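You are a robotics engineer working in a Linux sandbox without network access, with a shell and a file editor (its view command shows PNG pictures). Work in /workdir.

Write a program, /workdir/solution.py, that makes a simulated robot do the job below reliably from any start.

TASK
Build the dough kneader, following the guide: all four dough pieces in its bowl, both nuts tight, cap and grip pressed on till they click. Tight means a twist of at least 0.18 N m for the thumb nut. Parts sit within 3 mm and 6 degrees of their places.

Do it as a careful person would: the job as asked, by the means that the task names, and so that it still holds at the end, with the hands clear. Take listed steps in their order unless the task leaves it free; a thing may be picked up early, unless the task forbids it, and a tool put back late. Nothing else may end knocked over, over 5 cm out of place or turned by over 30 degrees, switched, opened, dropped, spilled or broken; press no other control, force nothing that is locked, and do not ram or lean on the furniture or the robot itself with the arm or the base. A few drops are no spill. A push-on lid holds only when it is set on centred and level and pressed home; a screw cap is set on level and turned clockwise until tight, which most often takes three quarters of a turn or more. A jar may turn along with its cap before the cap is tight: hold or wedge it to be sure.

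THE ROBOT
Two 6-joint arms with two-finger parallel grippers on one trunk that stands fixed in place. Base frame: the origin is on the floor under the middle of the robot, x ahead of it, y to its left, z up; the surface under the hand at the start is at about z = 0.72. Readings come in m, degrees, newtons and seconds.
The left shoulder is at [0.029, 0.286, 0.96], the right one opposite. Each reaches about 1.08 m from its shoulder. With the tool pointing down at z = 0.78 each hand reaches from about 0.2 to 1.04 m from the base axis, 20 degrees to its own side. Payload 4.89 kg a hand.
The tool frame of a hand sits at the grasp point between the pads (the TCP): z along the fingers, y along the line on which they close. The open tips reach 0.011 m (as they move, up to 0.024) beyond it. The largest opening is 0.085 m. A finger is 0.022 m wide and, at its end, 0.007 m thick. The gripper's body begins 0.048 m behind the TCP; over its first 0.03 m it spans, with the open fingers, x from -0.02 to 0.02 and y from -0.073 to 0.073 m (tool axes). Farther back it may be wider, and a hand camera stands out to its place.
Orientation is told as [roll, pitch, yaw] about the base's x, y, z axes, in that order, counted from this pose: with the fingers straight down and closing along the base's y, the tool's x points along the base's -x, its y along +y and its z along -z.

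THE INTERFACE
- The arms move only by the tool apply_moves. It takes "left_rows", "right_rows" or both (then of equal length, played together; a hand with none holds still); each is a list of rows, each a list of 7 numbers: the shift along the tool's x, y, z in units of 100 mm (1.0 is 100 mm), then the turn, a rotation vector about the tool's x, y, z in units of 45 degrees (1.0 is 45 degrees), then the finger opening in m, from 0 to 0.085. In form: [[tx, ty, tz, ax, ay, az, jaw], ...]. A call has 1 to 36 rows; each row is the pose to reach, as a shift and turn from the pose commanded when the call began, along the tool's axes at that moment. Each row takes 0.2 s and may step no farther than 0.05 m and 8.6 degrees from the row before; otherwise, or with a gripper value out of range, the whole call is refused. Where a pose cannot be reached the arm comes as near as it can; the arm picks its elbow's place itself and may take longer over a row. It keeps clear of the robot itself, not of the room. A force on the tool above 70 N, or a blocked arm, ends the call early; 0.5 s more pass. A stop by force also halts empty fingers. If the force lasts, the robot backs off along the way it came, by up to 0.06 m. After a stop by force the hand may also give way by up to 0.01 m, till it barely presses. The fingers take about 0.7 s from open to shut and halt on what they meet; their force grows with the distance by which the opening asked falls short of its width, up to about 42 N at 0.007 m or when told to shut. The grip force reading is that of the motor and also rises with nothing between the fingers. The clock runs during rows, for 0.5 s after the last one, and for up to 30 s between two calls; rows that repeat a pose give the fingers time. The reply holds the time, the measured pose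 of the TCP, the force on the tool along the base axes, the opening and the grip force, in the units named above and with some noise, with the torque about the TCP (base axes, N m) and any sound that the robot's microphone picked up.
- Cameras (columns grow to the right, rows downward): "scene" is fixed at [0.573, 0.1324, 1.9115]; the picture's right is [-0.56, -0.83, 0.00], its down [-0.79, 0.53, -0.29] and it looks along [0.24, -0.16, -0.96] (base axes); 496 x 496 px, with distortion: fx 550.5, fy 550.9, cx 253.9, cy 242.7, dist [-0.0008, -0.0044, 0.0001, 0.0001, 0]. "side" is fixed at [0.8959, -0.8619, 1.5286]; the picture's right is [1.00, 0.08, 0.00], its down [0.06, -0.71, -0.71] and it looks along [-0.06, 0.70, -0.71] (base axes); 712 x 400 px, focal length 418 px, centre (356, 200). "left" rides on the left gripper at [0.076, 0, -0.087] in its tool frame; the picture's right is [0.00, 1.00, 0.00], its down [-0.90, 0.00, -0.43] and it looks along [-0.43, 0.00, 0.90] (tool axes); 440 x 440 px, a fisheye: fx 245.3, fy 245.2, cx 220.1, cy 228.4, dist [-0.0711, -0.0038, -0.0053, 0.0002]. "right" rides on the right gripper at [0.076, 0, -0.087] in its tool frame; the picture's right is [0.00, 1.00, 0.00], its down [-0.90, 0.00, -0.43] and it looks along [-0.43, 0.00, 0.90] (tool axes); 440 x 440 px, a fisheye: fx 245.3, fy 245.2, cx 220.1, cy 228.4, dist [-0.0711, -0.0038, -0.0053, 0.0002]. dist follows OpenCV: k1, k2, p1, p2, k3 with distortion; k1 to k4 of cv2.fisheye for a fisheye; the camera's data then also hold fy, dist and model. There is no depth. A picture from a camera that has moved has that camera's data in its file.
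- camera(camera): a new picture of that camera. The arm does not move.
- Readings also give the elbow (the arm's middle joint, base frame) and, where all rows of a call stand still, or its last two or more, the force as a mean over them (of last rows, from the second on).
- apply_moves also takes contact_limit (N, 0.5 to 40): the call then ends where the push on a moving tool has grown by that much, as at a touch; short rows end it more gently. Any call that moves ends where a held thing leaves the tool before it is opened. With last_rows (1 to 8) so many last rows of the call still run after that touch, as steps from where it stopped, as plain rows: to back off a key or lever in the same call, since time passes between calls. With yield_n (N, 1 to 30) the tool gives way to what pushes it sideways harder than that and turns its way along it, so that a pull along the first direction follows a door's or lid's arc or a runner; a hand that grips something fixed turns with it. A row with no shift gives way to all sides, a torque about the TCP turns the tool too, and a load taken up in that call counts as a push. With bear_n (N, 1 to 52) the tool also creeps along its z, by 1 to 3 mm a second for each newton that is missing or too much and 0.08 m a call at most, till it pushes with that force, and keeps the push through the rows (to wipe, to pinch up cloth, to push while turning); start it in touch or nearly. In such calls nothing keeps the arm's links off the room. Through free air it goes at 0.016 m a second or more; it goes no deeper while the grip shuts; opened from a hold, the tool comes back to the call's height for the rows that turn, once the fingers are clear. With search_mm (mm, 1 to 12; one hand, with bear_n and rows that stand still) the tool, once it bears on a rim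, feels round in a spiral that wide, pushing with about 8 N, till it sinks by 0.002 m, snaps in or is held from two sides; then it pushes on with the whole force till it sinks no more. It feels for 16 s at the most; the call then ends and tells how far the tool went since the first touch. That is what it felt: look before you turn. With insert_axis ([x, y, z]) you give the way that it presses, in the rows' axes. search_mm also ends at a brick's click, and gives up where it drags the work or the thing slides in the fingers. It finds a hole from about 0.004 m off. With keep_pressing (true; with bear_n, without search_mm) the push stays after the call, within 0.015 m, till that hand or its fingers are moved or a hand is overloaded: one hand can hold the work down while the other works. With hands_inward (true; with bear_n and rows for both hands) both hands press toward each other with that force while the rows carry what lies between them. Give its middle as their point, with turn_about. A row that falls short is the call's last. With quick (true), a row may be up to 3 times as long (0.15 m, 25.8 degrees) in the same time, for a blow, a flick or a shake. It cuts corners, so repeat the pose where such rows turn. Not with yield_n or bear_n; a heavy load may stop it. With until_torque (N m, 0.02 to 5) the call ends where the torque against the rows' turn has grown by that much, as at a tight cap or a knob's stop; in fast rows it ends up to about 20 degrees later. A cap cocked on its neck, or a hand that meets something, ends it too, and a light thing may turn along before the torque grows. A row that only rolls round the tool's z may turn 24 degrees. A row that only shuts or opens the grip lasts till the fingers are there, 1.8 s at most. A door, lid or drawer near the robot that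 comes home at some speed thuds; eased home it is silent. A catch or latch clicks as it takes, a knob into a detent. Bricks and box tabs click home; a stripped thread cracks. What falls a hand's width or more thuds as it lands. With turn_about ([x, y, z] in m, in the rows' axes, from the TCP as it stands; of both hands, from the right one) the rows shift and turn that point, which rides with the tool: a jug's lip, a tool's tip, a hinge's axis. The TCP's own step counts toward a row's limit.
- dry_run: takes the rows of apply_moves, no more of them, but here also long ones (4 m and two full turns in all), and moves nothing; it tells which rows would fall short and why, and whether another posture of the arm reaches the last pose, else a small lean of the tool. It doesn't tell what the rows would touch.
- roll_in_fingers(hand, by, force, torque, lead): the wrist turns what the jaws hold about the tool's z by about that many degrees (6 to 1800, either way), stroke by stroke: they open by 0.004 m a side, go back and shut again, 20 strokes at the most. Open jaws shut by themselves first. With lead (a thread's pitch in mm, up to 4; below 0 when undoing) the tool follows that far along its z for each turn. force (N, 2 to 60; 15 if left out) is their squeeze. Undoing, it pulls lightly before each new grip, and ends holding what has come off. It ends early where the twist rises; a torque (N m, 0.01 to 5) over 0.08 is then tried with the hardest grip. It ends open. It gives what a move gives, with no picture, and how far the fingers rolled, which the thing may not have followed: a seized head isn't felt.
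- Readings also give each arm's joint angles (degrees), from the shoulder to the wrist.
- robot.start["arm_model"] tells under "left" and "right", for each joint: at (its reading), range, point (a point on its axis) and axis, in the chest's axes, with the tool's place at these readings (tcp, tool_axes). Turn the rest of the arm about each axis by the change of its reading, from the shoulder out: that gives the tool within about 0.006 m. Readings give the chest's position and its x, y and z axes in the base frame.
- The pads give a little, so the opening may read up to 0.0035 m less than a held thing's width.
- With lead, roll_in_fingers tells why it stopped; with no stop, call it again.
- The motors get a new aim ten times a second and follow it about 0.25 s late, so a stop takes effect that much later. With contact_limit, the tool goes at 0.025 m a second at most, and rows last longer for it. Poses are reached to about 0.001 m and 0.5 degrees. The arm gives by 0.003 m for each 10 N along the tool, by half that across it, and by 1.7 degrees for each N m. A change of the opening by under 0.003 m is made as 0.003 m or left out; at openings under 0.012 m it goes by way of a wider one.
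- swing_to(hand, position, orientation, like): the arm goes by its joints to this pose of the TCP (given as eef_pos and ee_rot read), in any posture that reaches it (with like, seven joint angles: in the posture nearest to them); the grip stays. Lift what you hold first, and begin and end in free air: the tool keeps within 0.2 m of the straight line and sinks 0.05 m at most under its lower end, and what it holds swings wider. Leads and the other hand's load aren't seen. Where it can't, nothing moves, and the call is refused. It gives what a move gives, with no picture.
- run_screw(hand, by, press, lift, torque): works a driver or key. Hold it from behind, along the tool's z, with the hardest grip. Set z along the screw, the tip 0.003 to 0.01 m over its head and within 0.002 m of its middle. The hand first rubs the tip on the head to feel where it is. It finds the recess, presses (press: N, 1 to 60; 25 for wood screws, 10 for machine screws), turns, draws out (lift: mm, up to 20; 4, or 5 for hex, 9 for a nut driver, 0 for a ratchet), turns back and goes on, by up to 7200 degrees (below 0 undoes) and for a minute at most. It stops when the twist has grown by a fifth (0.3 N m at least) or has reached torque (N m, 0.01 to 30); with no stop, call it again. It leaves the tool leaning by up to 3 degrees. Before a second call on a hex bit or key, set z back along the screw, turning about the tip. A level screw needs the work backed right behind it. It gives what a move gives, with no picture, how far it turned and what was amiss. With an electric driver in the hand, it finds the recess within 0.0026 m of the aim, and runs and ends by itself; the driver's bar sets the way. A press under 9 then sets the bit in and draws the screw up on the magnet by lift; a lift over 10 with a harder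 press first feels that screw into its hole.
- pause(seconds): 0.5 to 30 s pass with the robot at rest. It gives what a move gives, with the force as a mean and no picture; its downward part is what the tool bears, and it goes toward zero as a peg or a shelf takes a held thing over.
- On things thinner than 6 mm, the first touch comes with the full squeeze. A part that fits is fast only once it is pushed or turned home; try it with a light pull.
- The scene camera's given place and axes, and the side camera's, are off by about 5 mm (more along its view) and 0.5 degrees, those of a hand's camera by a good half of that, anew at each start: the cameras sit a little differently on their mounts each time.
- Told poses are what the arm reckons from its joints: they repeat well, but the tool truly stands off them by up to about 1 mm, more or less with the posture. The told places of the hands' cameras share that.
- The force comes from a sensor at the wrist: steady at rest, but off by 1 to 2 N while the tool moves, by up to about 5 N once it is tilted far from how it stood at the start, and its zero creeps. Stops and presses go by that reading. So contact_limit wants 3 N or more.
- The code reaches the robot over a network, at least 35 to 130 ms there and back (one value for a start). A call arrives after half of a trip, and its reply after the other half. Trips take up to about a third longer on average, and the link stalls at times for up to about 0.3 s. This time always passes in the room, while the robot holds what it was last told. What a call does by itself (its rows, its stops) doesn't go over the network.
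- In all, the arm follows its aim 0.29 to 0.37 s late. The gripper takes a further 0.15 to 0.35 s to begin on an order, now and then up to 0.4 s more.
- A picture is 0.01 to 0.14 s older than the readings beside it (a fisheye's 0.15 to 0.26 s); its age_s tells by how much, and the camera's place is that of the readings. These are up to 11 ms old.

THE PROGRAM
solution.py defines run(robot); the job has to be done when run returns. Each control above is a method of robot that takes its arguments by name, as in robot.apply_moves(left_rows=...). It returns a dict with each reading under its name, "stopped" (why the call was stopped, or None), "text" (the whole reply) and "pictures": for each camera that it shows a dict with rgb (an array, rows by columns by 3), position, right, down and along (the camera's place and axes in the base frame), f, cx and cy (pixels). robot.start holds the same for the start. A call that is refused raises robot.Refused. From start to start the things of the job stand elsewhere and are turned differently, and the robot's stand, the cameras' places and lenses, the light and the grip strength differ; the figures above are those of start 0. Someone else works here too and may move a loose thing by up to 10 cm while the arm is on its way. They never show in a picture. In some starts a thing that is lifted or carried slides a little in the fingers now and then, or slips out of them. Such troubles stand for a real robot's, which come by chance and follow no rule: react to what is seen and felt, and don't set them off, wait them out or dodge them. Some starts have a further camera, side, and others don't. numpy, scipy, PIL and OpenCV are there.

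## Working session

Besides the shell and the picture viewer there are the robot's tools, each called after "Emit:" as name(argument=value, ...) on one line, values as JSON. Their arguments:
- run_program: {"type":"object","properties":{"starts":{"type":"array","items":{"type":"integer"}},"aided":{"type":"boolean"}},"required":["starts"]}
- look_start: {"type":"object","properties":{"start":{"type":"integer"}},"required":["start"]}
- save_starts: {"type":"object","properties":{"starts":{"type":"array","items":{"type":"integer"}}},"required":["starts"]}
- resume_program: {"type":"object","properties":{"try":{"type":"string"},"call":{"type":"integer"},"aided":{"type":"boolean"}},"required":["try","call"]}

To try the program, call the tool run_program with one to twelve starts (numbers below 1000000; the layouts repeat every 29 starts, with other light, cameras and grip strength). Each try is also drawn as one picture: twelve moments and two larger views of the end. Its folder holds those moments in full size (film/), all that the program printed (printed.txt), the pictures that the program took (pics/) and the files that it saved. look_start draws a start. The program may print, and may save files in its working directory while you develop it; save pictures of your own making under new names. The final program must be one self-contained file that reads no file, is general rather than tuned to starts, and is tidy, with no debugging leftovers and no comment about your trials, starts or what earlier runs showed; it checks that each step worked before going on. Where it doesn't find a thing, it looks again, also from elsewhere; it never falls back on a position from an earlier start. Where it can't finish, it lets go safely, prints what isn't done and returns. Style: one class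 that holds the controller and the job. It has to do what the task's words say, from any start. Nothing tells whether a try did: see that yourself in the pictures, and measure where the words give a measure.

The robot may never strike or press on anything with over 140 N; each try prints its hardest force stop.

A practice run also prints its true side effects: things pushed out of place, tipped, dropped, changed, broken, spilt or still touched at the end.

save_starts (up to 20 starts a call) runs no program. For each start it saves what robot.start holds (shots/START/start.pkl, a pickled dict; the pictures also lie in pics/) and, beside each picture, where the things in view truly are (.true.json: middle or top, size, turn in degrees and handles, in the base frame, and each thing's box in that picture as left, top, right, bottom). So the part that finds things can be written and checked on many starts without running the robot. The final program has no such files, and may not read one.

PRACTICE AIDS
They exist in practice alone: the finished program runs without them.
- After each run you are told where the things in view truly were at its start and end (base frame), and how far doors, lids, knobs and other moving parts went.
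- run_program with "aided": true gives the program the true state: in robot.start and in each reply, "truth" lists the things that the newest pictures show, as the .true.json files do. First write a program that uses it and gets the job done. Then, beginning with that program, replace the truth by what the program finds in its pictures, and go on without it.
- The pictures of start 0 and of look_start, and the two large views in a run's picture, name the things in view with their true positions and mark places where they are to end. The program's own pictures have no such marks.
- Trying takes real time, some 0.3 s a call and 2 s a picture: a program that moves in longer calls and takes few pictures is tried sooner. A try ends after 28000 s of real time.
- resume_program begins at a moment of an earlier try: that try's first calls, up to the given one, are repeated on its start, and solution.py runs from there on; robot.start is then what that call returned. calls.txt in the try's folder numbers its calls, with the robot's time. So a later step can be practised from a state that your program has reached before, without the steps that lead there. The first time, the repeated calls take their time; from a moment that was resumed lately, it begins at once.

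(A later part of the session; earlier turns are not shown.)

View /workdir/v/a.png

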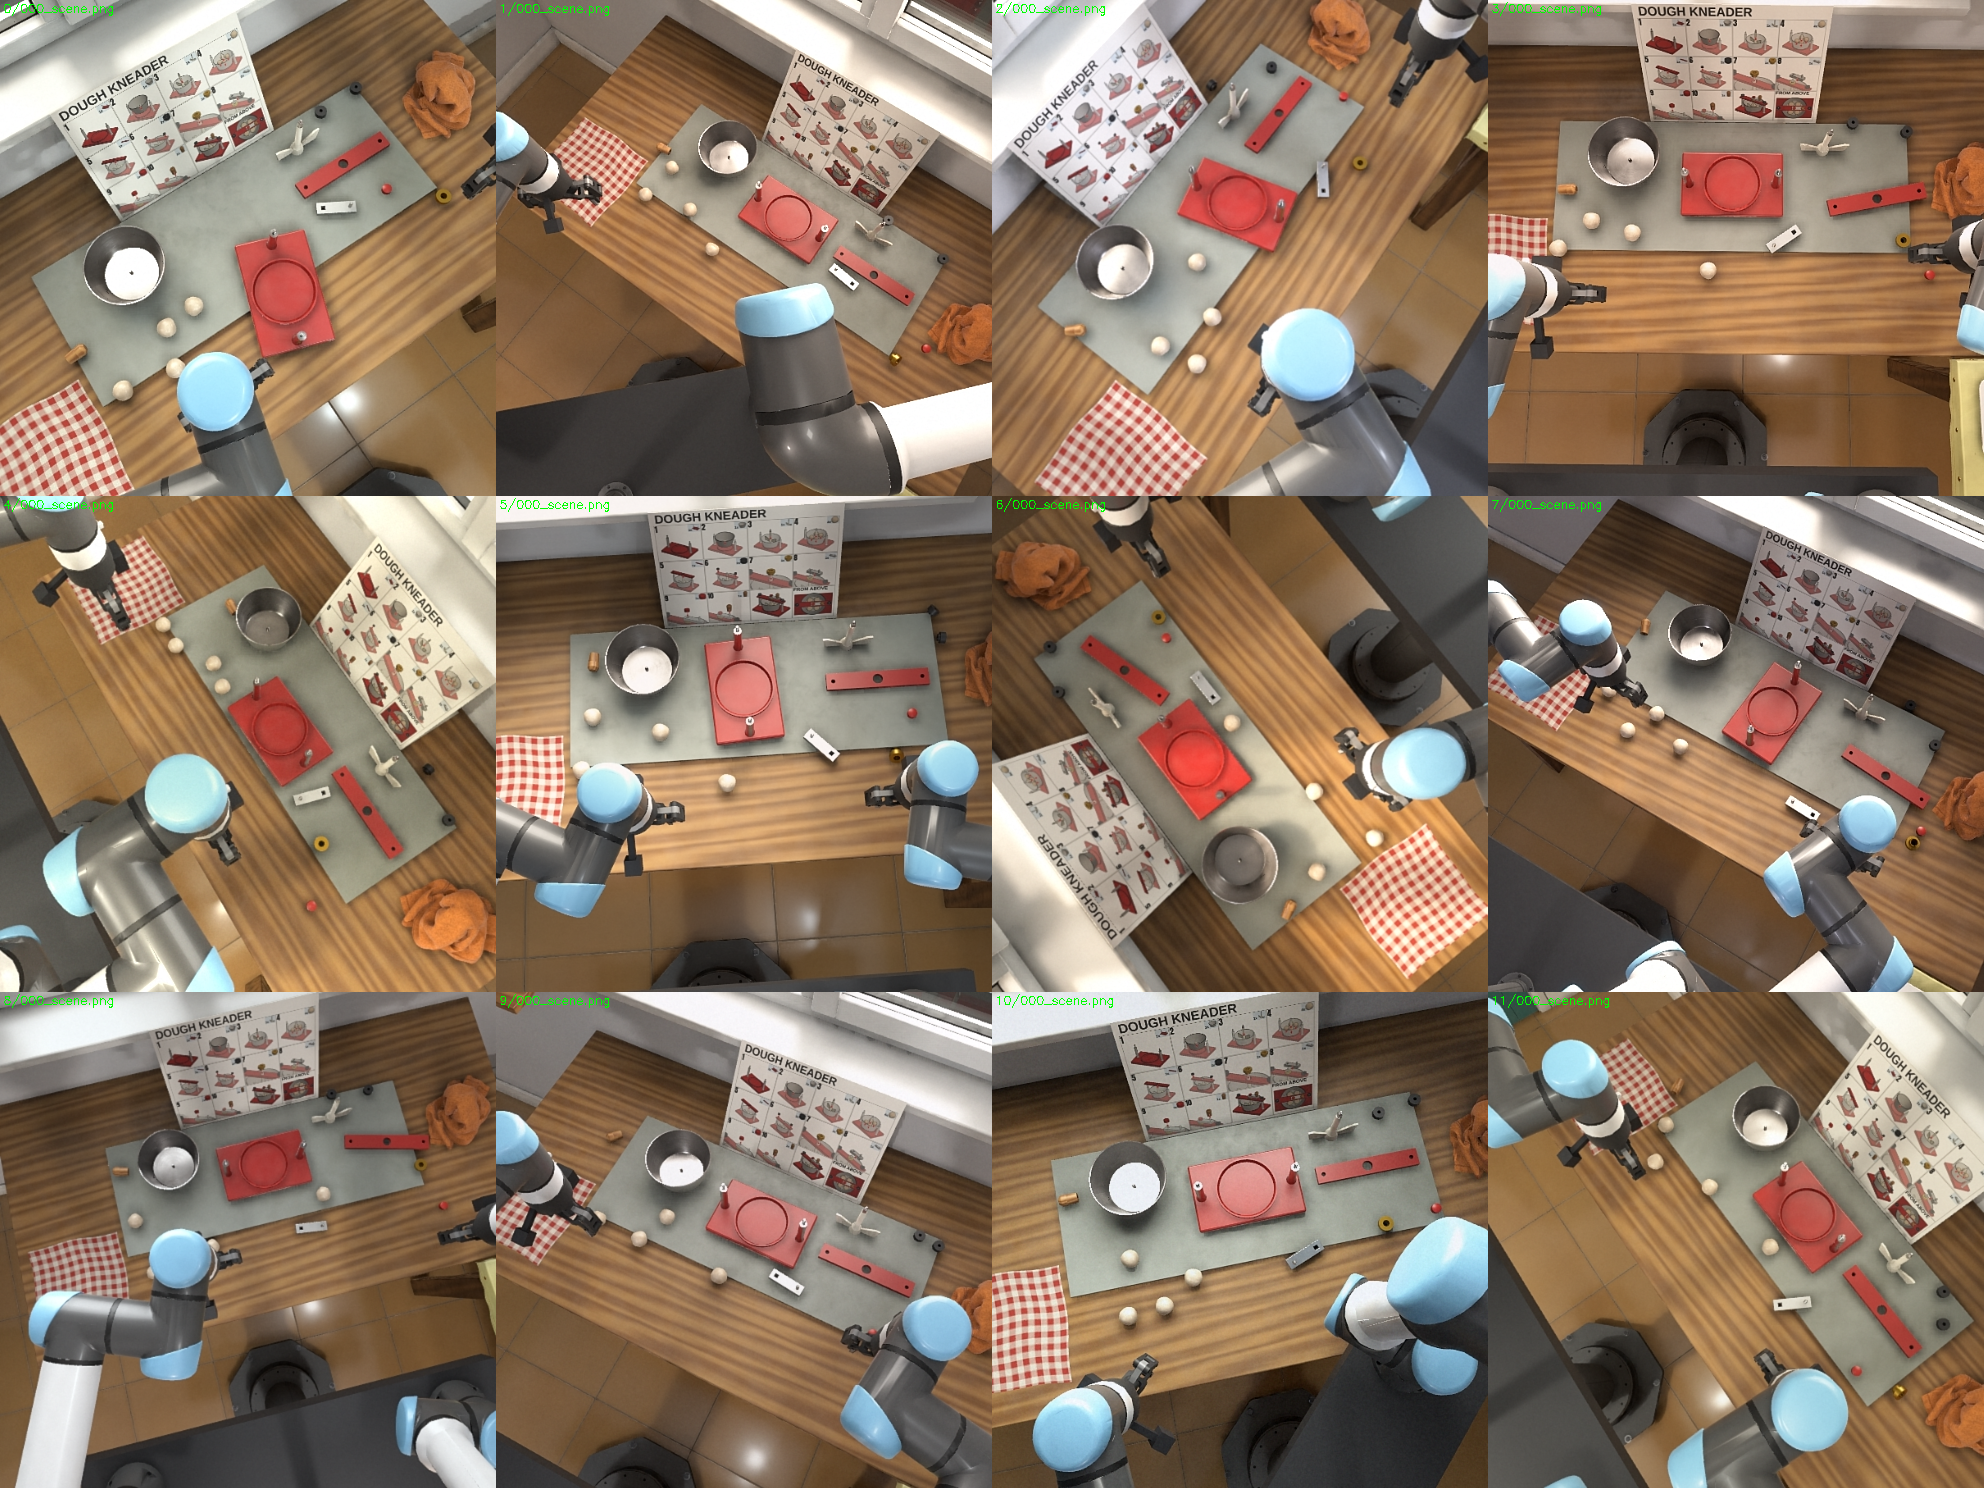

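View /workdir/v/b.png

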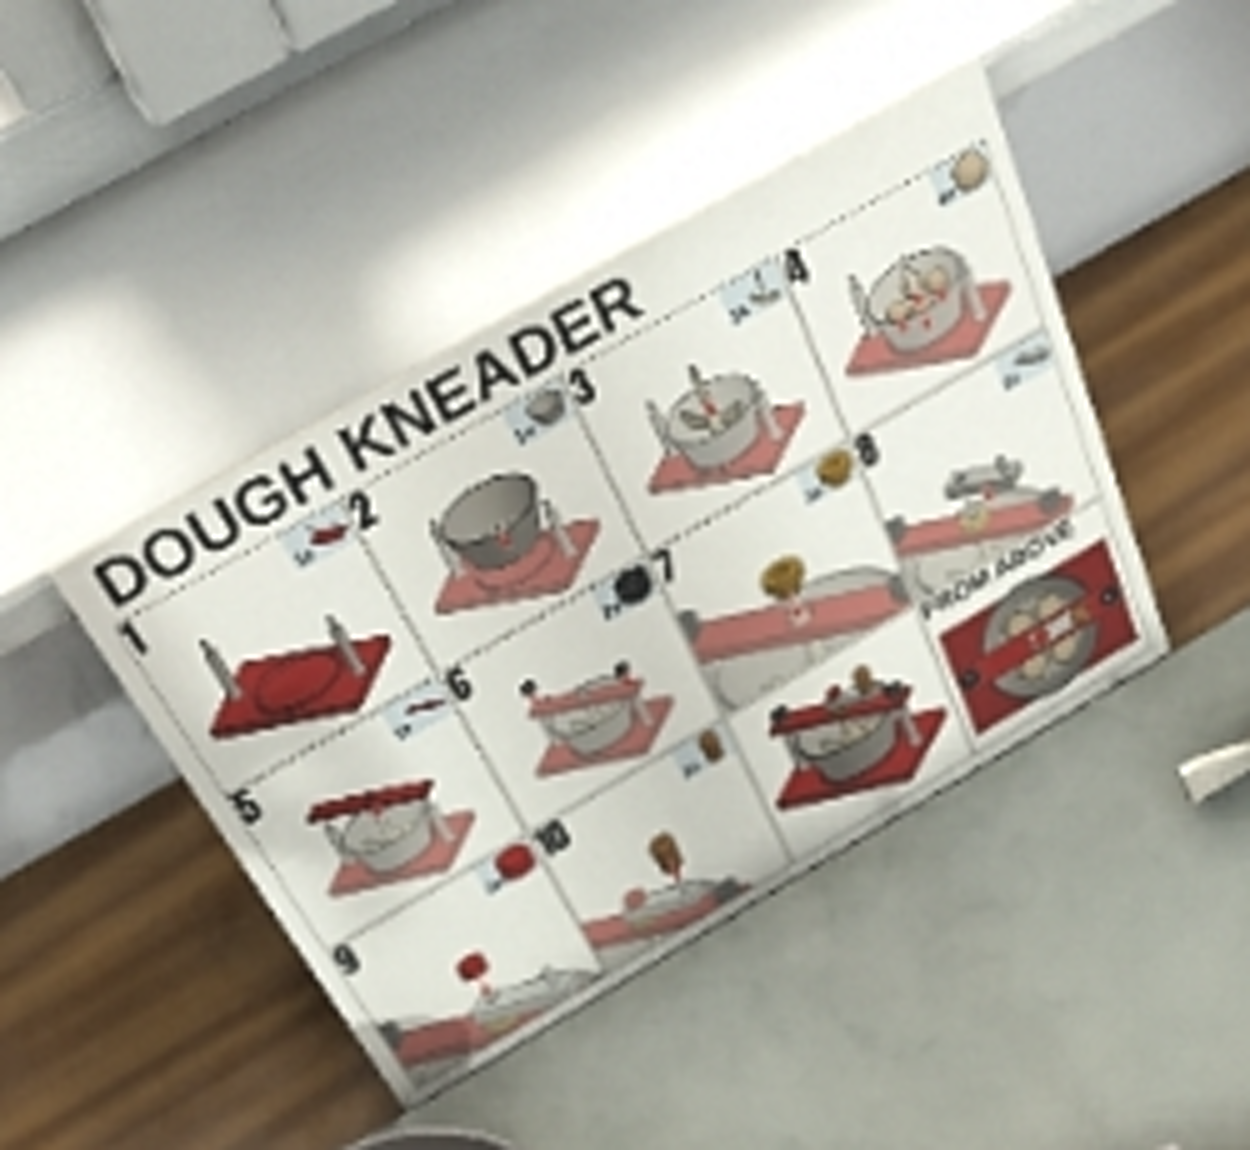

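```bash
cd /workdir; cat > tools/tab.py <<'E'
import json,glob,collections,pickle
T=collections.defaultdict(list)
for s in range(29):
    seen=[]
    for c in ['scene','side','left','right']:
        try: j=json.load(open(f'shots/{s}/pics/000_{c}.true.json'))
        except: continue
        for t in j['things']:
            k=(t['name'],tuple(t['centre']))
            if k in seen: continue
            seen.append(k); T[t['name']].append((s,t))
for n,l in T.items():
    print(n,len(l),l[0][1]['size'])
    if n=='dough piece': 
        import numpy as np
        a=np.array([t['centre']+[t['tilt']] for s,t in l]); print(a.min(0),a.max(0)); continue
    for s,t in l: print('  ',s,t['centre'],t['yaw'],t['tilt'],t['foot_top_z'], {k:v for k,v in t.items() if k not in('name','centre','size','yaw','tilt','foot_top_z','box')} or '', t['size'] if t['size']!=l[0][1]['size'] else '')
E
python3 tools/tab.py
```

```text
kneader base 29 [0.25, 0.16, 0.138]
   0 [0.747, -0.055, 0.796] -19.0 3 [0.719, 0.872]  
   1 [0.546, -0.546, 0.798] -135.0 0 [0.729, 0.867]  
   2 [0.761, -0.18, 0.798] 14.0 0 [0.729, 0.867]  
   3 [0.822, -0.1, 0.798] -90.0 0 [0.729, 0.867]  
   4 [0.753, -0.104, 0.798] 92.0 0 [0.729, 0.867]  
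   5 [0.815, -0.122, 0.798] -176.0 0 [0.729, 0.867]  
   6 [0.772, -0.1, 0.798] -90.0 0 [0.729, 0.867]  
   7 [0.801, -0.165, 0.798] -6.0 0 [0.729, 0.867]  
   8 [0.822, -0.1, 0.798] -90.0 0 [0.729, 0.867]  
   9 [0.872, -0.05, 0.798] -90.0 0 [0.729, 0.867]  
   10 [0.546, -0.546, 0.798] -135.0 0 [0.729, 0.867]  
   11 [0.822, -0.05, 0.798] -90.0 0 [0.729, 0.867]  
   12 [0.755, -0.153, 0.798] -91.0 0 [0.729, 0.867]  
   13 [0.846, -0.068, 0.798] 1.0 0 [0.729, 0.867]  
   14 [0.723, -0.185, 0.794] -5.0 3 [0.72, 0.869]  
   15 [0.718, -0.134, 0.797] -176.0 1 [0.726, 0.867]  
   16 [0.732, -0.066, 0.795] 0.0 3 [0.72, 0.87]  
   17 [0.745, -0.061, 0.795] 3.0 3 [0.72, 0.871]  
   18 [0.756, -0.138, 0.797] -17.0 1 [0.725, 0.868]  
   19 [0.785, -0.052, 0.798] -28.0 0 [0.729, 0.867]  
   20 [0.822, -0.1, 0.798] -90.0 0 [0.729, 0.867]  
   21 [0.722, -0.068, 0.797] -11.0 1 [0.726, 0.868]  
   22 [0.767, -0.107, 0.798] -89.0 0 [0.729, 0.867]  
   23 [0.822, -0.15, 0.798] -90.0 0 [0.729, 0.867]  
   24 [0.822, -0.05, 0.798] -90.0 0 [0.729, 0.867]  
   25 [0.822, -0.05, 0.798] -90.0 0 [0.729, 0.867]  
   26 [0.872, -0.1, 0.798] -90.0 0 [0.729, 0.867]  
   27 [0.822, -0.1, 0.798] -90.0 0 [0.729, 0.867]  
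   28 [0.752, -0.078, 0.796] -165.0 3 [0.719, 0.872]  
kneader bowl 29 [0.168, 0.168, 0.08]
   0 [0.969, 0.199, 0.769] -100.0 0 [0.729, 0.809]  
   1 [0.769, -0.408, 0.769] -135.0 0 [0.729, 0.809]  
   2 [0.882, 0.105, 0.769] -90.0 0 [0.729, 0.809]  
   3 [0.882, 0.155, 0.769] -90.0 0 [0.729, 0.809]  
   4 [0.882, 0.155, 0.769] -90.0 0 [0.729, 0.809]  
   5 [0.882, 0.105, 0.769] -90.0 0 [0.729, 0.809]  
   6 [0.832, 0.155, 0.769] -90.0 0 [0.729, 0.809]  
   7 [0.882, 0.105, 0.769] -90.0 0 [0.729, 0.809]  
   8 [0.882, 0.155, 0.769] -90.0 0 [0.729, 0.809]  
   9 [0.917, 0.212, 0.769] 99.0 0 [0.729, 0.809]  
   10 [0.769, -0.408, 0.769] -135.0 0 [0.729, 0.809]  
   11 [0.882, 0.205, 0.769] -90.0 0 [0.729, 0.809]  
   12 [0.825, 0.13, 0.769] -94.0 0 [0.729, 0.809]  
   13 [0.932, 0.155, 0.769] -90.0 0 [0.729, 0.809]  
   14 [0.982, 0.105, 0.769] -90.0 0 [0.729, 0.809]  
   15 [0.882, 0.155, 0.769] -90.0 0 [0.729, 0.809]  
   16 [0.982, 0.205, 0.769] -90.0 0 [0.729, 0.809]  
   17 [0.968, 0.239, 0.769] 81.0 0 [0.729, 0.809]  
   18 [0.932, 0.155, 0.769] -90.0 0 [0.729, 0.809]  
   19 [0.882, 0.205, 0.769] -90.0 0 [0.729, 0.809]  
   20 [0.882, 0.155, 0.769] -90.0 0 [0.729, 0.809]  
   21 [0.882, 0.155, 0.769] -90.0 0 [0.729, 0.809]  
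   22 [0.824, 0.148, 0.769] -89.0 0 [0.729, 0.809]  
   23 [0.882, 0.105, 0.769] -90.0 0 [0.729, 0.809]  
   24 [0.876, 0.256, 0.769] 175.0 0 [0.729, 0.809]  
   25 [0.882, 0.205, 0.769] -90.0 0 [0.729, 0.809]  
   26 [0.932, 0.155, 0.769] -90.0 0 [0.729, 0.809]  
   27 [0.882, 0.155, 0.769] -90.0 0 [0.729, 0.809]  
   28 [0.967, 0.249, 0.769] 94.0 0 [0.729, 0.809]  
dough paddle 29 [0.12, 0.032, 0.136]
   0 [1.017, -0.275, 0.797] -90.0 0 [0.729, 0.865]  
   1 [0.454, -0.772, 0.797] -135.0 0 [0.729, 0.865]  
   2 [0.917, -0.375, 0.797] -90.0 0 [0.729, 0.865]  
   3 [0.917, -0.325, 0.797] -90.0 0 [0.729, 0.865]  
   4 [0.917, -0.325, 0.797] -90.0 0 [0.729, 0.865]  
   5 [0.917, -0.375, 0.797] -90.0 0 [0.729, 0.865]  
   6 [0.867, -0.325, 0.797] -90.0 0 [0.729, 0.865]  
   7 [0.917, -0.375, 0.797] -90.0 0 [0.729, 0.865]  
   8 [0.917, -0.325, 0.797] -90.0 0 [0.729, 0.865]  
   9 [0.967, -0.275, 0.797] -90.0 0 [0.729, 0.865]  
   10 [0.454, -0.772, 0.797] -135.0 0 [0.729, 0.865]  
   11 [0.917, -0.275, 0.797] -90.0 0 [0.729, 0.865]  
   12 [0.867, -0.375, 0.797] -90.0 0 [0.729, 0.865]  
   13 [0.967, -0.325, 0.797] -90.0 0 [0.729, 0.865]  
   14 [1.017, -0.375, 0.797] -90.0 0 [0.729, 0.865]  
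   15 [0.917, -0.325, 0.797] -90.0 0 [0.729, 0.865]  
   16 [1.017, -0.275, 0.797] -90.0 0 [0.729, 0.865]  
   17 [1.017, -0.275, 0.797] -90.0 0 [0.729, 0.865]  
   18 [0.967, -0.325, 0.797] -90.0 0 [0.729, 0.865]  
   19 [0.917, -0.275, 0.797] -90.0 0 [0.729, 0.865]  
   20 [0.917, -0.325, 0.797] -90.0 0 [0.729, 0.865]  
   21 [0.917, -0.325, 0.797] -90.0 0 [0.729, 0.865]  
   22 [0.865, -0.331, 0.797] -89.0 0 [0.729, 0.865]  
   23 [0.917, -0.375, 0.797] -90.0 0 [0.729, 0.865]  
   24 [0.917, -0.275, 0.797] -90.0 0 [0.729, 0.865]  
   25 [0.917, -0.275, 0.797] -90.0 0 [0.729, 0.865]  
   26 [0.967, -0.325, 0.797] -90.0 0 [0.729, 0.865]  
   27 [0.917, -0.325, 0.797] -90.0 0 [0.729, 0.865]  
   28 [1.017, -0.275, 0.797] -90.0 0 [0.729, 0.865]  
dough piece 116 [0.04, 0.04, 0.032]
[ 0.493 -0.312  0.735  0.   ] [  0.899   0.367   0.745 163.   ]
cross bar 29 [0.244, 0.04, 0.012]
   0 [0.922, -0.34, 0.735] -90.0 0 [0.729, 0.741]  
   1 [0.341, -0.751, 0.735] -135.0 0 [0.729, 0.741]  
   2 [0.822, -0.44, 0.735] -90.0 0 [0.729, 0.741]  
   3 [0.79, -0.457, 0.735] 102.0 0 [0.729, 0.741]  
   4 [0.822, -0.39, 0.735] -90.0 0 [0.729, 0.741]  
   5 [0.822, -0.44, 0.735] -90.0 0 [0.729, 0.741]  
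   6 [0.776, -0.377, 0.735] -74.0 0 [0.729, 0.741]  
   7 [0.791, -0.503, 0.735] -96.0 0 [0.729, 0.741]  
   8 [0.805, -0.466, 0.735] -104.0 0 [0.729, 0.741]  
   9 [0.872, -0.34, 0.735] -90.0 0 [0.729, 0.741]  
   10 [0.341, -0.751, 0.735] -135.0 0 [0.729, 0.741]  
   11 [0.822, -0.34, 0.735] -90.0 0 [0.729, 0.741]  
   12 [0.772, -0.44, 0.735] -90.0 0 [0.729, 0.741]  
   13 [0.872, -0.39, 0.735] -90.0 0 [0.729, 0.741]  
   14 [0.914, -0.474, 0.735] 101.0 0 [0.729, 0.741]  
   15 [0.838, -0.382, 0.735] -91.0 0 [0.729, 0.741]  
   16 [0.922, -0.34, 0.735] -90.0 0 [0.729, 0.741]  
   17 [0.922, -0.34, 0.735] -90.0 0 [0.729, 0.741]  
   18 [0.88, -0.405, 0.735] -86.0 0 [0.729, 0.741]  
   19 [0.822, -0.34, 0.735] -90.0 0 [0.729, 0.741]  
   20 [0.891, -0.432, 0.735] 180.0 0 [0.729, 0.741]  
   21 [0.825, -0.431, 0.735] -78.0 0 [0.729, 0.741]  
   22 [0.77, -0.397, 0.735] -89.0 0 [0.729, 0.741]  
   23 [0.822, -0.44, 0.735] -90.0 0 [0.729, 0.741]  
   24 [0.855, -0.332, 0.735] 83.0 0 [0.729, 0.741]  
   25 [0.813, -0.38, 0.735] -103.0 0 [0.729, 0.741]  
   26 [0.872, -0.39, 0.735] -90.0 0 [0.729, 0.741]  
   27 [0.822, -0.39, 0.735] -90.0 0 [0.729, 0.741]  
   28 [0.96, -0.387, 0.735] -90.0 0 [0.729, 0.741]  
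brass bush 29 [0.034, 0.032, 0.021]
   0 [0.731, -0.482, 0.73] -12.0 0 [0.72, 0.741]  
   1 [0.109, -0.751, 0.734] -60.0 60 [0.714, 0.753]  
   2 [0.581, -0.444, 0.73] -115.0 0 [0.72, 0.741]  
   3 [0.686, -0.515, 0.739] -157.0 0 [0.729, 0.75]  
   4 [0.682, -0.395, 0.739] 96.0 0 [0.729, 0.75]  
   5 [0.637, -0.464, 0.734] 25.0 60 [0.71, 0.757]  
   6 [0.632, -0.43, 0.739] -177.0 0 [0.729, 0.75]  
   7 [0.67, -0.637, 0.73] -1.0 180 [0.72, 0.741]  
   8 [0.713, -0.538, 0.739] -2.0 0 [0.729, 0.75]  
   9 [0.707, -0.536, 0.73] 82.0 0 [0.72, 0.741]  
   10 [0.235, -0.653, 0.739] -72.0 0 [0.729, 0.75]  
   11 [0.735, -0.504, 0.734] -159.0 60 [0.708, 0.759]  
   12 [0.526, -0.463, 0.73] -178.0 0 [0.72, 0.741]  
   13 [0.726, -0.399, 0.739] -136.0 0 [0.729, 0.75]  
   14 [0.738, -0.534, 0.734] -26.0 60 [0.71, 0.757]  
   15 [0.687, -0.424, 0.739] 95.0 0 [0.729, 0.75]  
   16 [0.702, -0.411, 0.73] -108.0 0 [0.72, 0.741]  
   17 [0.758, -0.538, 0.73] -148.0 0 [0.72, 0.741]  
   18 [0.645, -0.456, 0.73] -130.0 0 [0.72, 0.741]  
   19 [0.601, -0.355, 0.73] 149.0 0 [0.72, 0.741]  
   20 [0.588, -0.454, 0.73] 52.0 0 [0.72, 0.741]  
   21 [0.577, -0.381, 0.73] 145.0 0 [0.72, 0.741]  
   22 [0.63, -0.437, 0.739] 157.0 0 [0.729, 0.75]  
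   23 [0.687, -0.494, 0.739] -162.0 0 [0.729, 0.75]  
   24 [0.611, -0.349, 0.73] 159.0 180 [0.72, 0.741]  
   25 [0.663, -0.414, 0.739] -64.0 0 [0.729, 0.75]  
   26 [0.642, -0.469, 0.73] -69.0 0 [0.72, 0.741]  
   27 [0.689, -0.436, 0.739] 72.0 0 [0.729, 0.75]  
   28 [0.804, -0.524, 0.73] -4.0 0 [0.72, 0.741]  
crank arm 29 [0.089, 0.026, 0.036]
   0 [0.843, -0.263, 0.747] -120.0 0 [0.729, 0.765]  
   1 [0.35, -0.666, 0.747] 38.0 0 [0.729, 0.765]  
   2 [0.63, -0.355, 0.743] -54.0 8 [0.72, 0.766]  
   3 [0.687, -0.227, 0.747] 125.0 0 [0.729, 0.765]  
   4 [0.728, -0.288, 0.747] 163.0 0 [0.729, 0.765]  
   5 [0.669, -0.293, 0.747] 44.0 0 [0.729, 0.765]  
   6 [0.646, -0.221, 0.747] -89.0 0 [0.729, 0.765]  
   7 [0.61, -0.357, 0.738] 87.0 0 [0.72, 0.756]  
   8 [0.615, -0.189, 0.738] -97.0 0 [0.72, 0.756]  
   9 [0.754, -0.174, 0.747] -97.0 0 [0.729, 0.765]  
   10 [0.35, -0.491, 0.744] 66.0 14 [0.72, 0.769]  
   11 [0.658, -0.203, 0.747] -30.0 0 [0.729, 0.765]  
   12 [0.579, -0.198, 0.743] -127.0 8 [0.72, 0.766]  
   13 [0.741, -0.187, 0.747] 177.0 0 [0.729, 0.765]  
   14 [0.763, -0.335, 0.747] -45.0 0 [0.729, 0.765]  
   15 [0.684, -0.303, 0.747] 73.0 0 [0.729, 0.765]  
   16 [0.78, -0.24, 0.747] 138.0 0 [0.729, 0.765]  
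   17 [0.745, -0.203, 0.745] 46.0 11 [0.72, 0.77]  
   18 [0.697, -0.294, 0.745] -172.0 10 [0.72, 0.771]  
   19 [0.724, -0.243, 0.747] 55.0 0 [0.729, 0.765]  
   20 [0.618, -0.118, 0.743] 10.0 6 [0.72, 0.766]  
   21 [0.636, -0.233, 0.742] 97.0 23 [0.72, 0.763]  
   22 [0.588, -0.278, 0.745] -177.0 9 [0.72, 0.769]  
   23 [0.686, -0.231, 0.747] 98.0 0 [0.729, 0.765]  
   24 [0.68, -0.16, 0.747] -10.0 0 [0.729, 0.765]  
   25 [0.687, -0.261, 0.747] 153.0 0 [0.729, 0.765]  
   26 [0.685, -0.001, 0.743] -109.0 11 [0.72, 0.766]  
   27 [0.683, -0.316, 0.747] -45.0 0 [0.729, 0.765]  
   28 [0.777, -0.269, 0.747] 13.0 0 [0.729, 0.765]  
thumb nut 58 [0.029, 0.029, 0.018]
   0 [1.061, -0.375, 0.738] 101.0 0 [0.729, 0.747]  
   0 [1.067, -0.483, 0.738] 68.0 0 [0.729, 0.747]  
   1 [0.489, -0.832, 0.738] -62.0 0 [0.729, 0.747]  
   1 [0.351, -0.956, 0.738] -103.0 0 [0.729, 0.747]  
   2 [0.915, -0.538, 0.738] 130.0 0 [0.729, 0.747]  
   2 [1.011, -0.407, 0.733] 83.0 90 [0.714, 0.752]  
   3 [0.984, -0.401, 0.738] -169.0 0 [0.729, 0.747]  
   3 [0.962, -0.536, 0.738] 15.0 0 [0.729, 0.747]  
   4 [1.014, -0.388, 0.733] -83.0 90 [0.714, 0.752]  
   4 [0.976, -0.513, 0.738] 85.0 0 [0.729, 0.747]  
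   5 [0.989, -0.595, 0.733] 50.0 50 [0.713, 0.753]  
   5 [0.918, -0.606, 0.733] 173.0 90 [0.714, 0.752]  
   6 [0.935, -0.431, 0.738] 82.0 0 [0.729, 0.747]  
   6 [0.886, -0.534, 0.738] -83.0 0 [0.729, 0.747]  
   7 [1.005, -0.478, 0.729] 76.0 0 [0.72, 0.738]  
   7 [0.93, -0.58, 0.738] -13.0 0 [0.729, 0.747]  
   8 [0.97, -0.455, 0.738] 6.0 0 [0.729, 0.747]  
   8 [0.983, -0.346, 0.738] -150.0 0 [0.729, 0.747]  
   9 [1.016, -0.431, 0.738] -89.0 0 [0.729, 0.747]  
   9 [1.01, -0.484, 0.738] -67.0 0 [0.729, 0.747]  
   10 [0.387, -0.878, 0.738] -35.0 0 [0.729, 0.747]  
   10 [0.332, -0.954, 0.738] -55.0 0 [0.729, 0.747]  
   11 [0.969, -0.393, 0.738] 80.0 0 [0.729, 0.747]  
   11 [0.917, -0.45, 0.738] -90.0 0 [0.729, 0.747]  
   12 [0.912, -0.469, 0.738] 48.0 0 [0.729, 0.747]  
   12 [0.933, -0.414, 0.738] -111.0 0 [0.729, 0.747]  
   13 [0.979, -0.506, 0.738] -77.0 0 [0.729, 0.747]  
   13 [1.014, -0.45, 0.738] -50.0 0 [0.729, 0.747]  
   14 [1.08, -0.533, 0.738] -42.0 0 [0.729, 0.747]  
   14 [1.075, -0.471, 0.738] -152.0 0 [0.729, 0.747]  
   15 [0.995, -0.514, 0.733] -175.0 48 [0.716, 0.751]  
   15 [0.933, -0.516, 0.738] -14.0 0 [0.729, 0.747]  
   16 [1.064, -0.346, 0.738] 71.0 0 [0.729, 0.747]  
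   16 [1.037, -0.399, 0.738] -156.0 0 [0.729, 0.747]  
   17 [1.049, -0.462, 0.738] 161.0 0 [0.729, 0.747]  
   17 [1.066, -0.411, 0.738] 32.0 0 [0.729, 0.747]  
   18 [0.972, -0.422, 0.738] 138.0 0 [0.729, 0.747]  
   18 [1.031, -0.442, 0.738] -171.0 0 [0.729, 0.747]  
   19 [0.969, -0.302, 0.738] -25.0 0 [0.729, 0.747]  
   19 [0.967, -0.459, 0.738] -20.0 0 [0.729, 0.747]  
   20 [0.983, -0.496, 0.738] 69.0 0 [0.729, 0.747]  
   20 [1.006, -0.358, 0.733] 111.0 90 [0.714, 0.752]  
   21 [1.007, -0.348, 0.733] 83.0 90 [0.714, 0.752]  
   21 [1.006, -0.49, 0.733] 89.0 90 [0.714, 0.752]  
   22 [0.916, -0.384, 0.738] 128.0 0 [0.729, 0.747]  
   22 [0.881, -0.527, 0.738] 169.0 0 [0.729, 0.747]  
   23 [0.996, -0.523, 0.733] -43.0 52 [0.713, 0.753]  
   23 [0.967, -0.574, 0.738] 95.0 0 [0.729, 0.747]  
   24 [0.98, -0.485, 0.738] 94.0 0 [0.729, 0.747]  
   24 [0.981, -0.437, 0.738] -65.0 0 [0.729, 0.747]  
   25 [0.973, -0.34, 0.738] 43.0 0 [0.729, 0.747]  
   25 [0.957, -0.459, 0.738] 143.0 0 [0.729, 0.747]  
   26 [1.046, -0.44, 0.733] 108.0 47 [0.713, 0.753]  
   26 [1.027, -0.525, 0.738] -144.0 0 [0.729, 0.747]  
   27 [0.973, -0.459, 0.738] 61.0 0 [0.729, 0.747]  
   27 [1.007, -0.531, 0.733] 78.0 90 [0.714, 0.752]  
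   28 [1.013, -0.408, 0.738] -67.0 0 [0.729, 0.747]  
   28 [1.068, -0.462, 0.738] 113.0 0 [0.729, 0.747]  
red cap 29 [0.022, 0.022, 0.015]
   0 [0.817, -0.387, 0.736] -35.0 0 [0.729, 0.744]  
   1 [0.12, -0.845, 0.727] -68.0 0 [0.72, 0.735]  
   2 [0.716, -0.579, 0.736] 33.0 0 [0.729, 0.744]  
   3 [0.604, -0.583, 0.727] -98.0 0 [0.72, 0.735]  
   4 [0.586, -0.5, 0.727] 174.0 0 [0.72, 0.735]  
   5 [0.733, -0.512, 0.736] -110.0 0 [0.729, 0.744]  
   6 [0.647, -0.38, 0.736] -175.0 0 [0.729, 0.744]  
   7 [0.708, -0.643, 0.727] 137.0 0 [0.72, 0.735]  
   8 [0.585, -0.577, 0.727] 81.0 0 [0.72, 0.735]  
   9 [0.728, -0.411, 0.736] 133.0 0 [0.729, 0.744]  
   10 [0.154, -0.752, 0.736] -94.0 0 [0.729, 0.744]  
   11 [0.685, -0.413, 0.736] 103.0 0 [0.729, 0.744]  
   12 [0.644, -0.572, 0.736] -112.0 0 [0.729, 0.744]  
   13 [0.633, -0.468, 0.727] 86.0 0 [0.72, 0.735]  
   14 [0.773, -0.627, 0.727] 143.0 180 [0.72, 0.735]  
   15 [0.684, -0.589, 0.727] -54.0 0 [0.72, 0.735]  
   16 [0.82, -0.401, 0.736] 80.0 0 [0.729, 0.744]  
   17 [0.765, -0.449, 0.736] -82.0 0 [0.729, 0.744]  
   18 [0.753, -0.518, 0.736] 104.0 0 [0.729, 0.744]  
   19 [0.58, -0.503, 0.727] -42.0 0 [0.72, 0.735]  
   20 [0.636, -0.598, 0.727] -50.0 0 [0.72, 0.735]  
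   21 [0.708, -0.539, 0.736] -55.0 0 [0.729, 0.744]  
   22 [0.678, -0.4, 0.736] -167.0 0 [0.729, 0.744]  
   23 [0.692, -0.622, 0.727] 28.0 0 [0.72, 0.735]  
   24 [0.678, -0.487, 0.736] 19.0 0 [0.729, 0.744]  
   25 [0.732, -0.515, 0.727] -119.0 0 [0.72, 0.735]  
   26 [0.791, -0.58, 0.727] -92.0 180 [0.72, 0.735]  
   27 [0.74, -0.57, 0.727] -56.0 0 [0.72, 0.735]  
   28 [0.782, -0.386, 0.736] -12.0 0 [0.729, 0.744]  
wooden grip 29 [0.027, 0.027, 0.043]
   0 [0.88, 0.381, 0.741] 93.0 86 [0.727, 0.756]  
   1 [0.832, -0.216, 0.741] 153.0 85 [0.722, 0.761]  
   2 [0.874, 0.276, 0.741] -41.0 85 [0.722, 0.761]  
   3 [0.806, 0.305, 0.741] 91.0 86 [0.727, 0.756]  
   4 [0.834, 0.264, 0.741] -96.0 86 [0.727, 0.756]  
   5 [0.906, 0.23, 0.741] -8.0 86 [0.727, 0.756]  
   6 [0.81, 0.315, 0.741] 28.0 86 [0.727, 0.756]  
   7 [0.85, 0.271, 0.741] -157.0 86 [0.727, 0.756]  
   8 [0.902, 0.306, 0.741] -104.0 86 [0.727, 0.756]  
   9 [0.933, 0.436, 0.732] -126.0 85 [0.713, 0.752]  
   10 [0.876, -0.298, 0.741] -132.0 86 [0.727, 0.756]  
   11 [0.765, 0.449, 0.732] 113.0 85 [0.713, 0.752]  
   12 [0.849, 0.261, 0.741] -129.0 86 [0.727, 0.756]  
   13 [0.956, 0.333, 0.741] 15.0 86 [0.727, 0.756]  
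   14 [0.933, 0.344, 0.732] -54.0 85 [0.713, 0.752]  
   15 [0.68, 0.331, 0.741] 171.0 85 [0.722, 0.761]  
   16 [0.975, 0.388, 0.741] 176.0 86 [0.727, 0.756]  
   17 [0.773, 0.377, 0.741] -16.0 86 [0.727, 0.756]  
   18 [0.749, 0.353, 0.732] 98.0 86 [0.714, 0.751]  
   19 [0.844, 0.318, 0.741] -6.0 86 [0.727, 0.756]  
   20 [0.784, 0.327, 0.741] 7.0 86 [0.727, 0.756]  
   21 [0.841, 0.271, 0.741] -4.0 85 [0.722, 0.761]  
   22 [0.822, 0.394, 0.732] 62.0 85 [0.713, 0.752]  
   23 [0.874, 0.289, 0.741] 2.0 86 [0.727, 0.756]  
   24 [0.654, 0.434, 0.733] 139.0 87 [0.718, 0.748]  
   25 [0.844, 0.336, 0.741] -60.0 86 [0.727, 0.756]  
   26 [0.877, 0.316, 0.741] 39.0 86 [0.727, 0.756]  
   27 [0.797, 0.29, 0.741] 81.0 86 [0.727, 0.756]  
   28 [0.921, 0.38, 0.741] -165.0 85 [0.721, 0.761]  Traceback (most recent call last):
  File "/workdir/tools/tab.py", line 13, in <module>
    print(n,len(l),l[0][1]['size'])
                   ~~~~~~~^^^^^^^^
KeyError: 'size'
```

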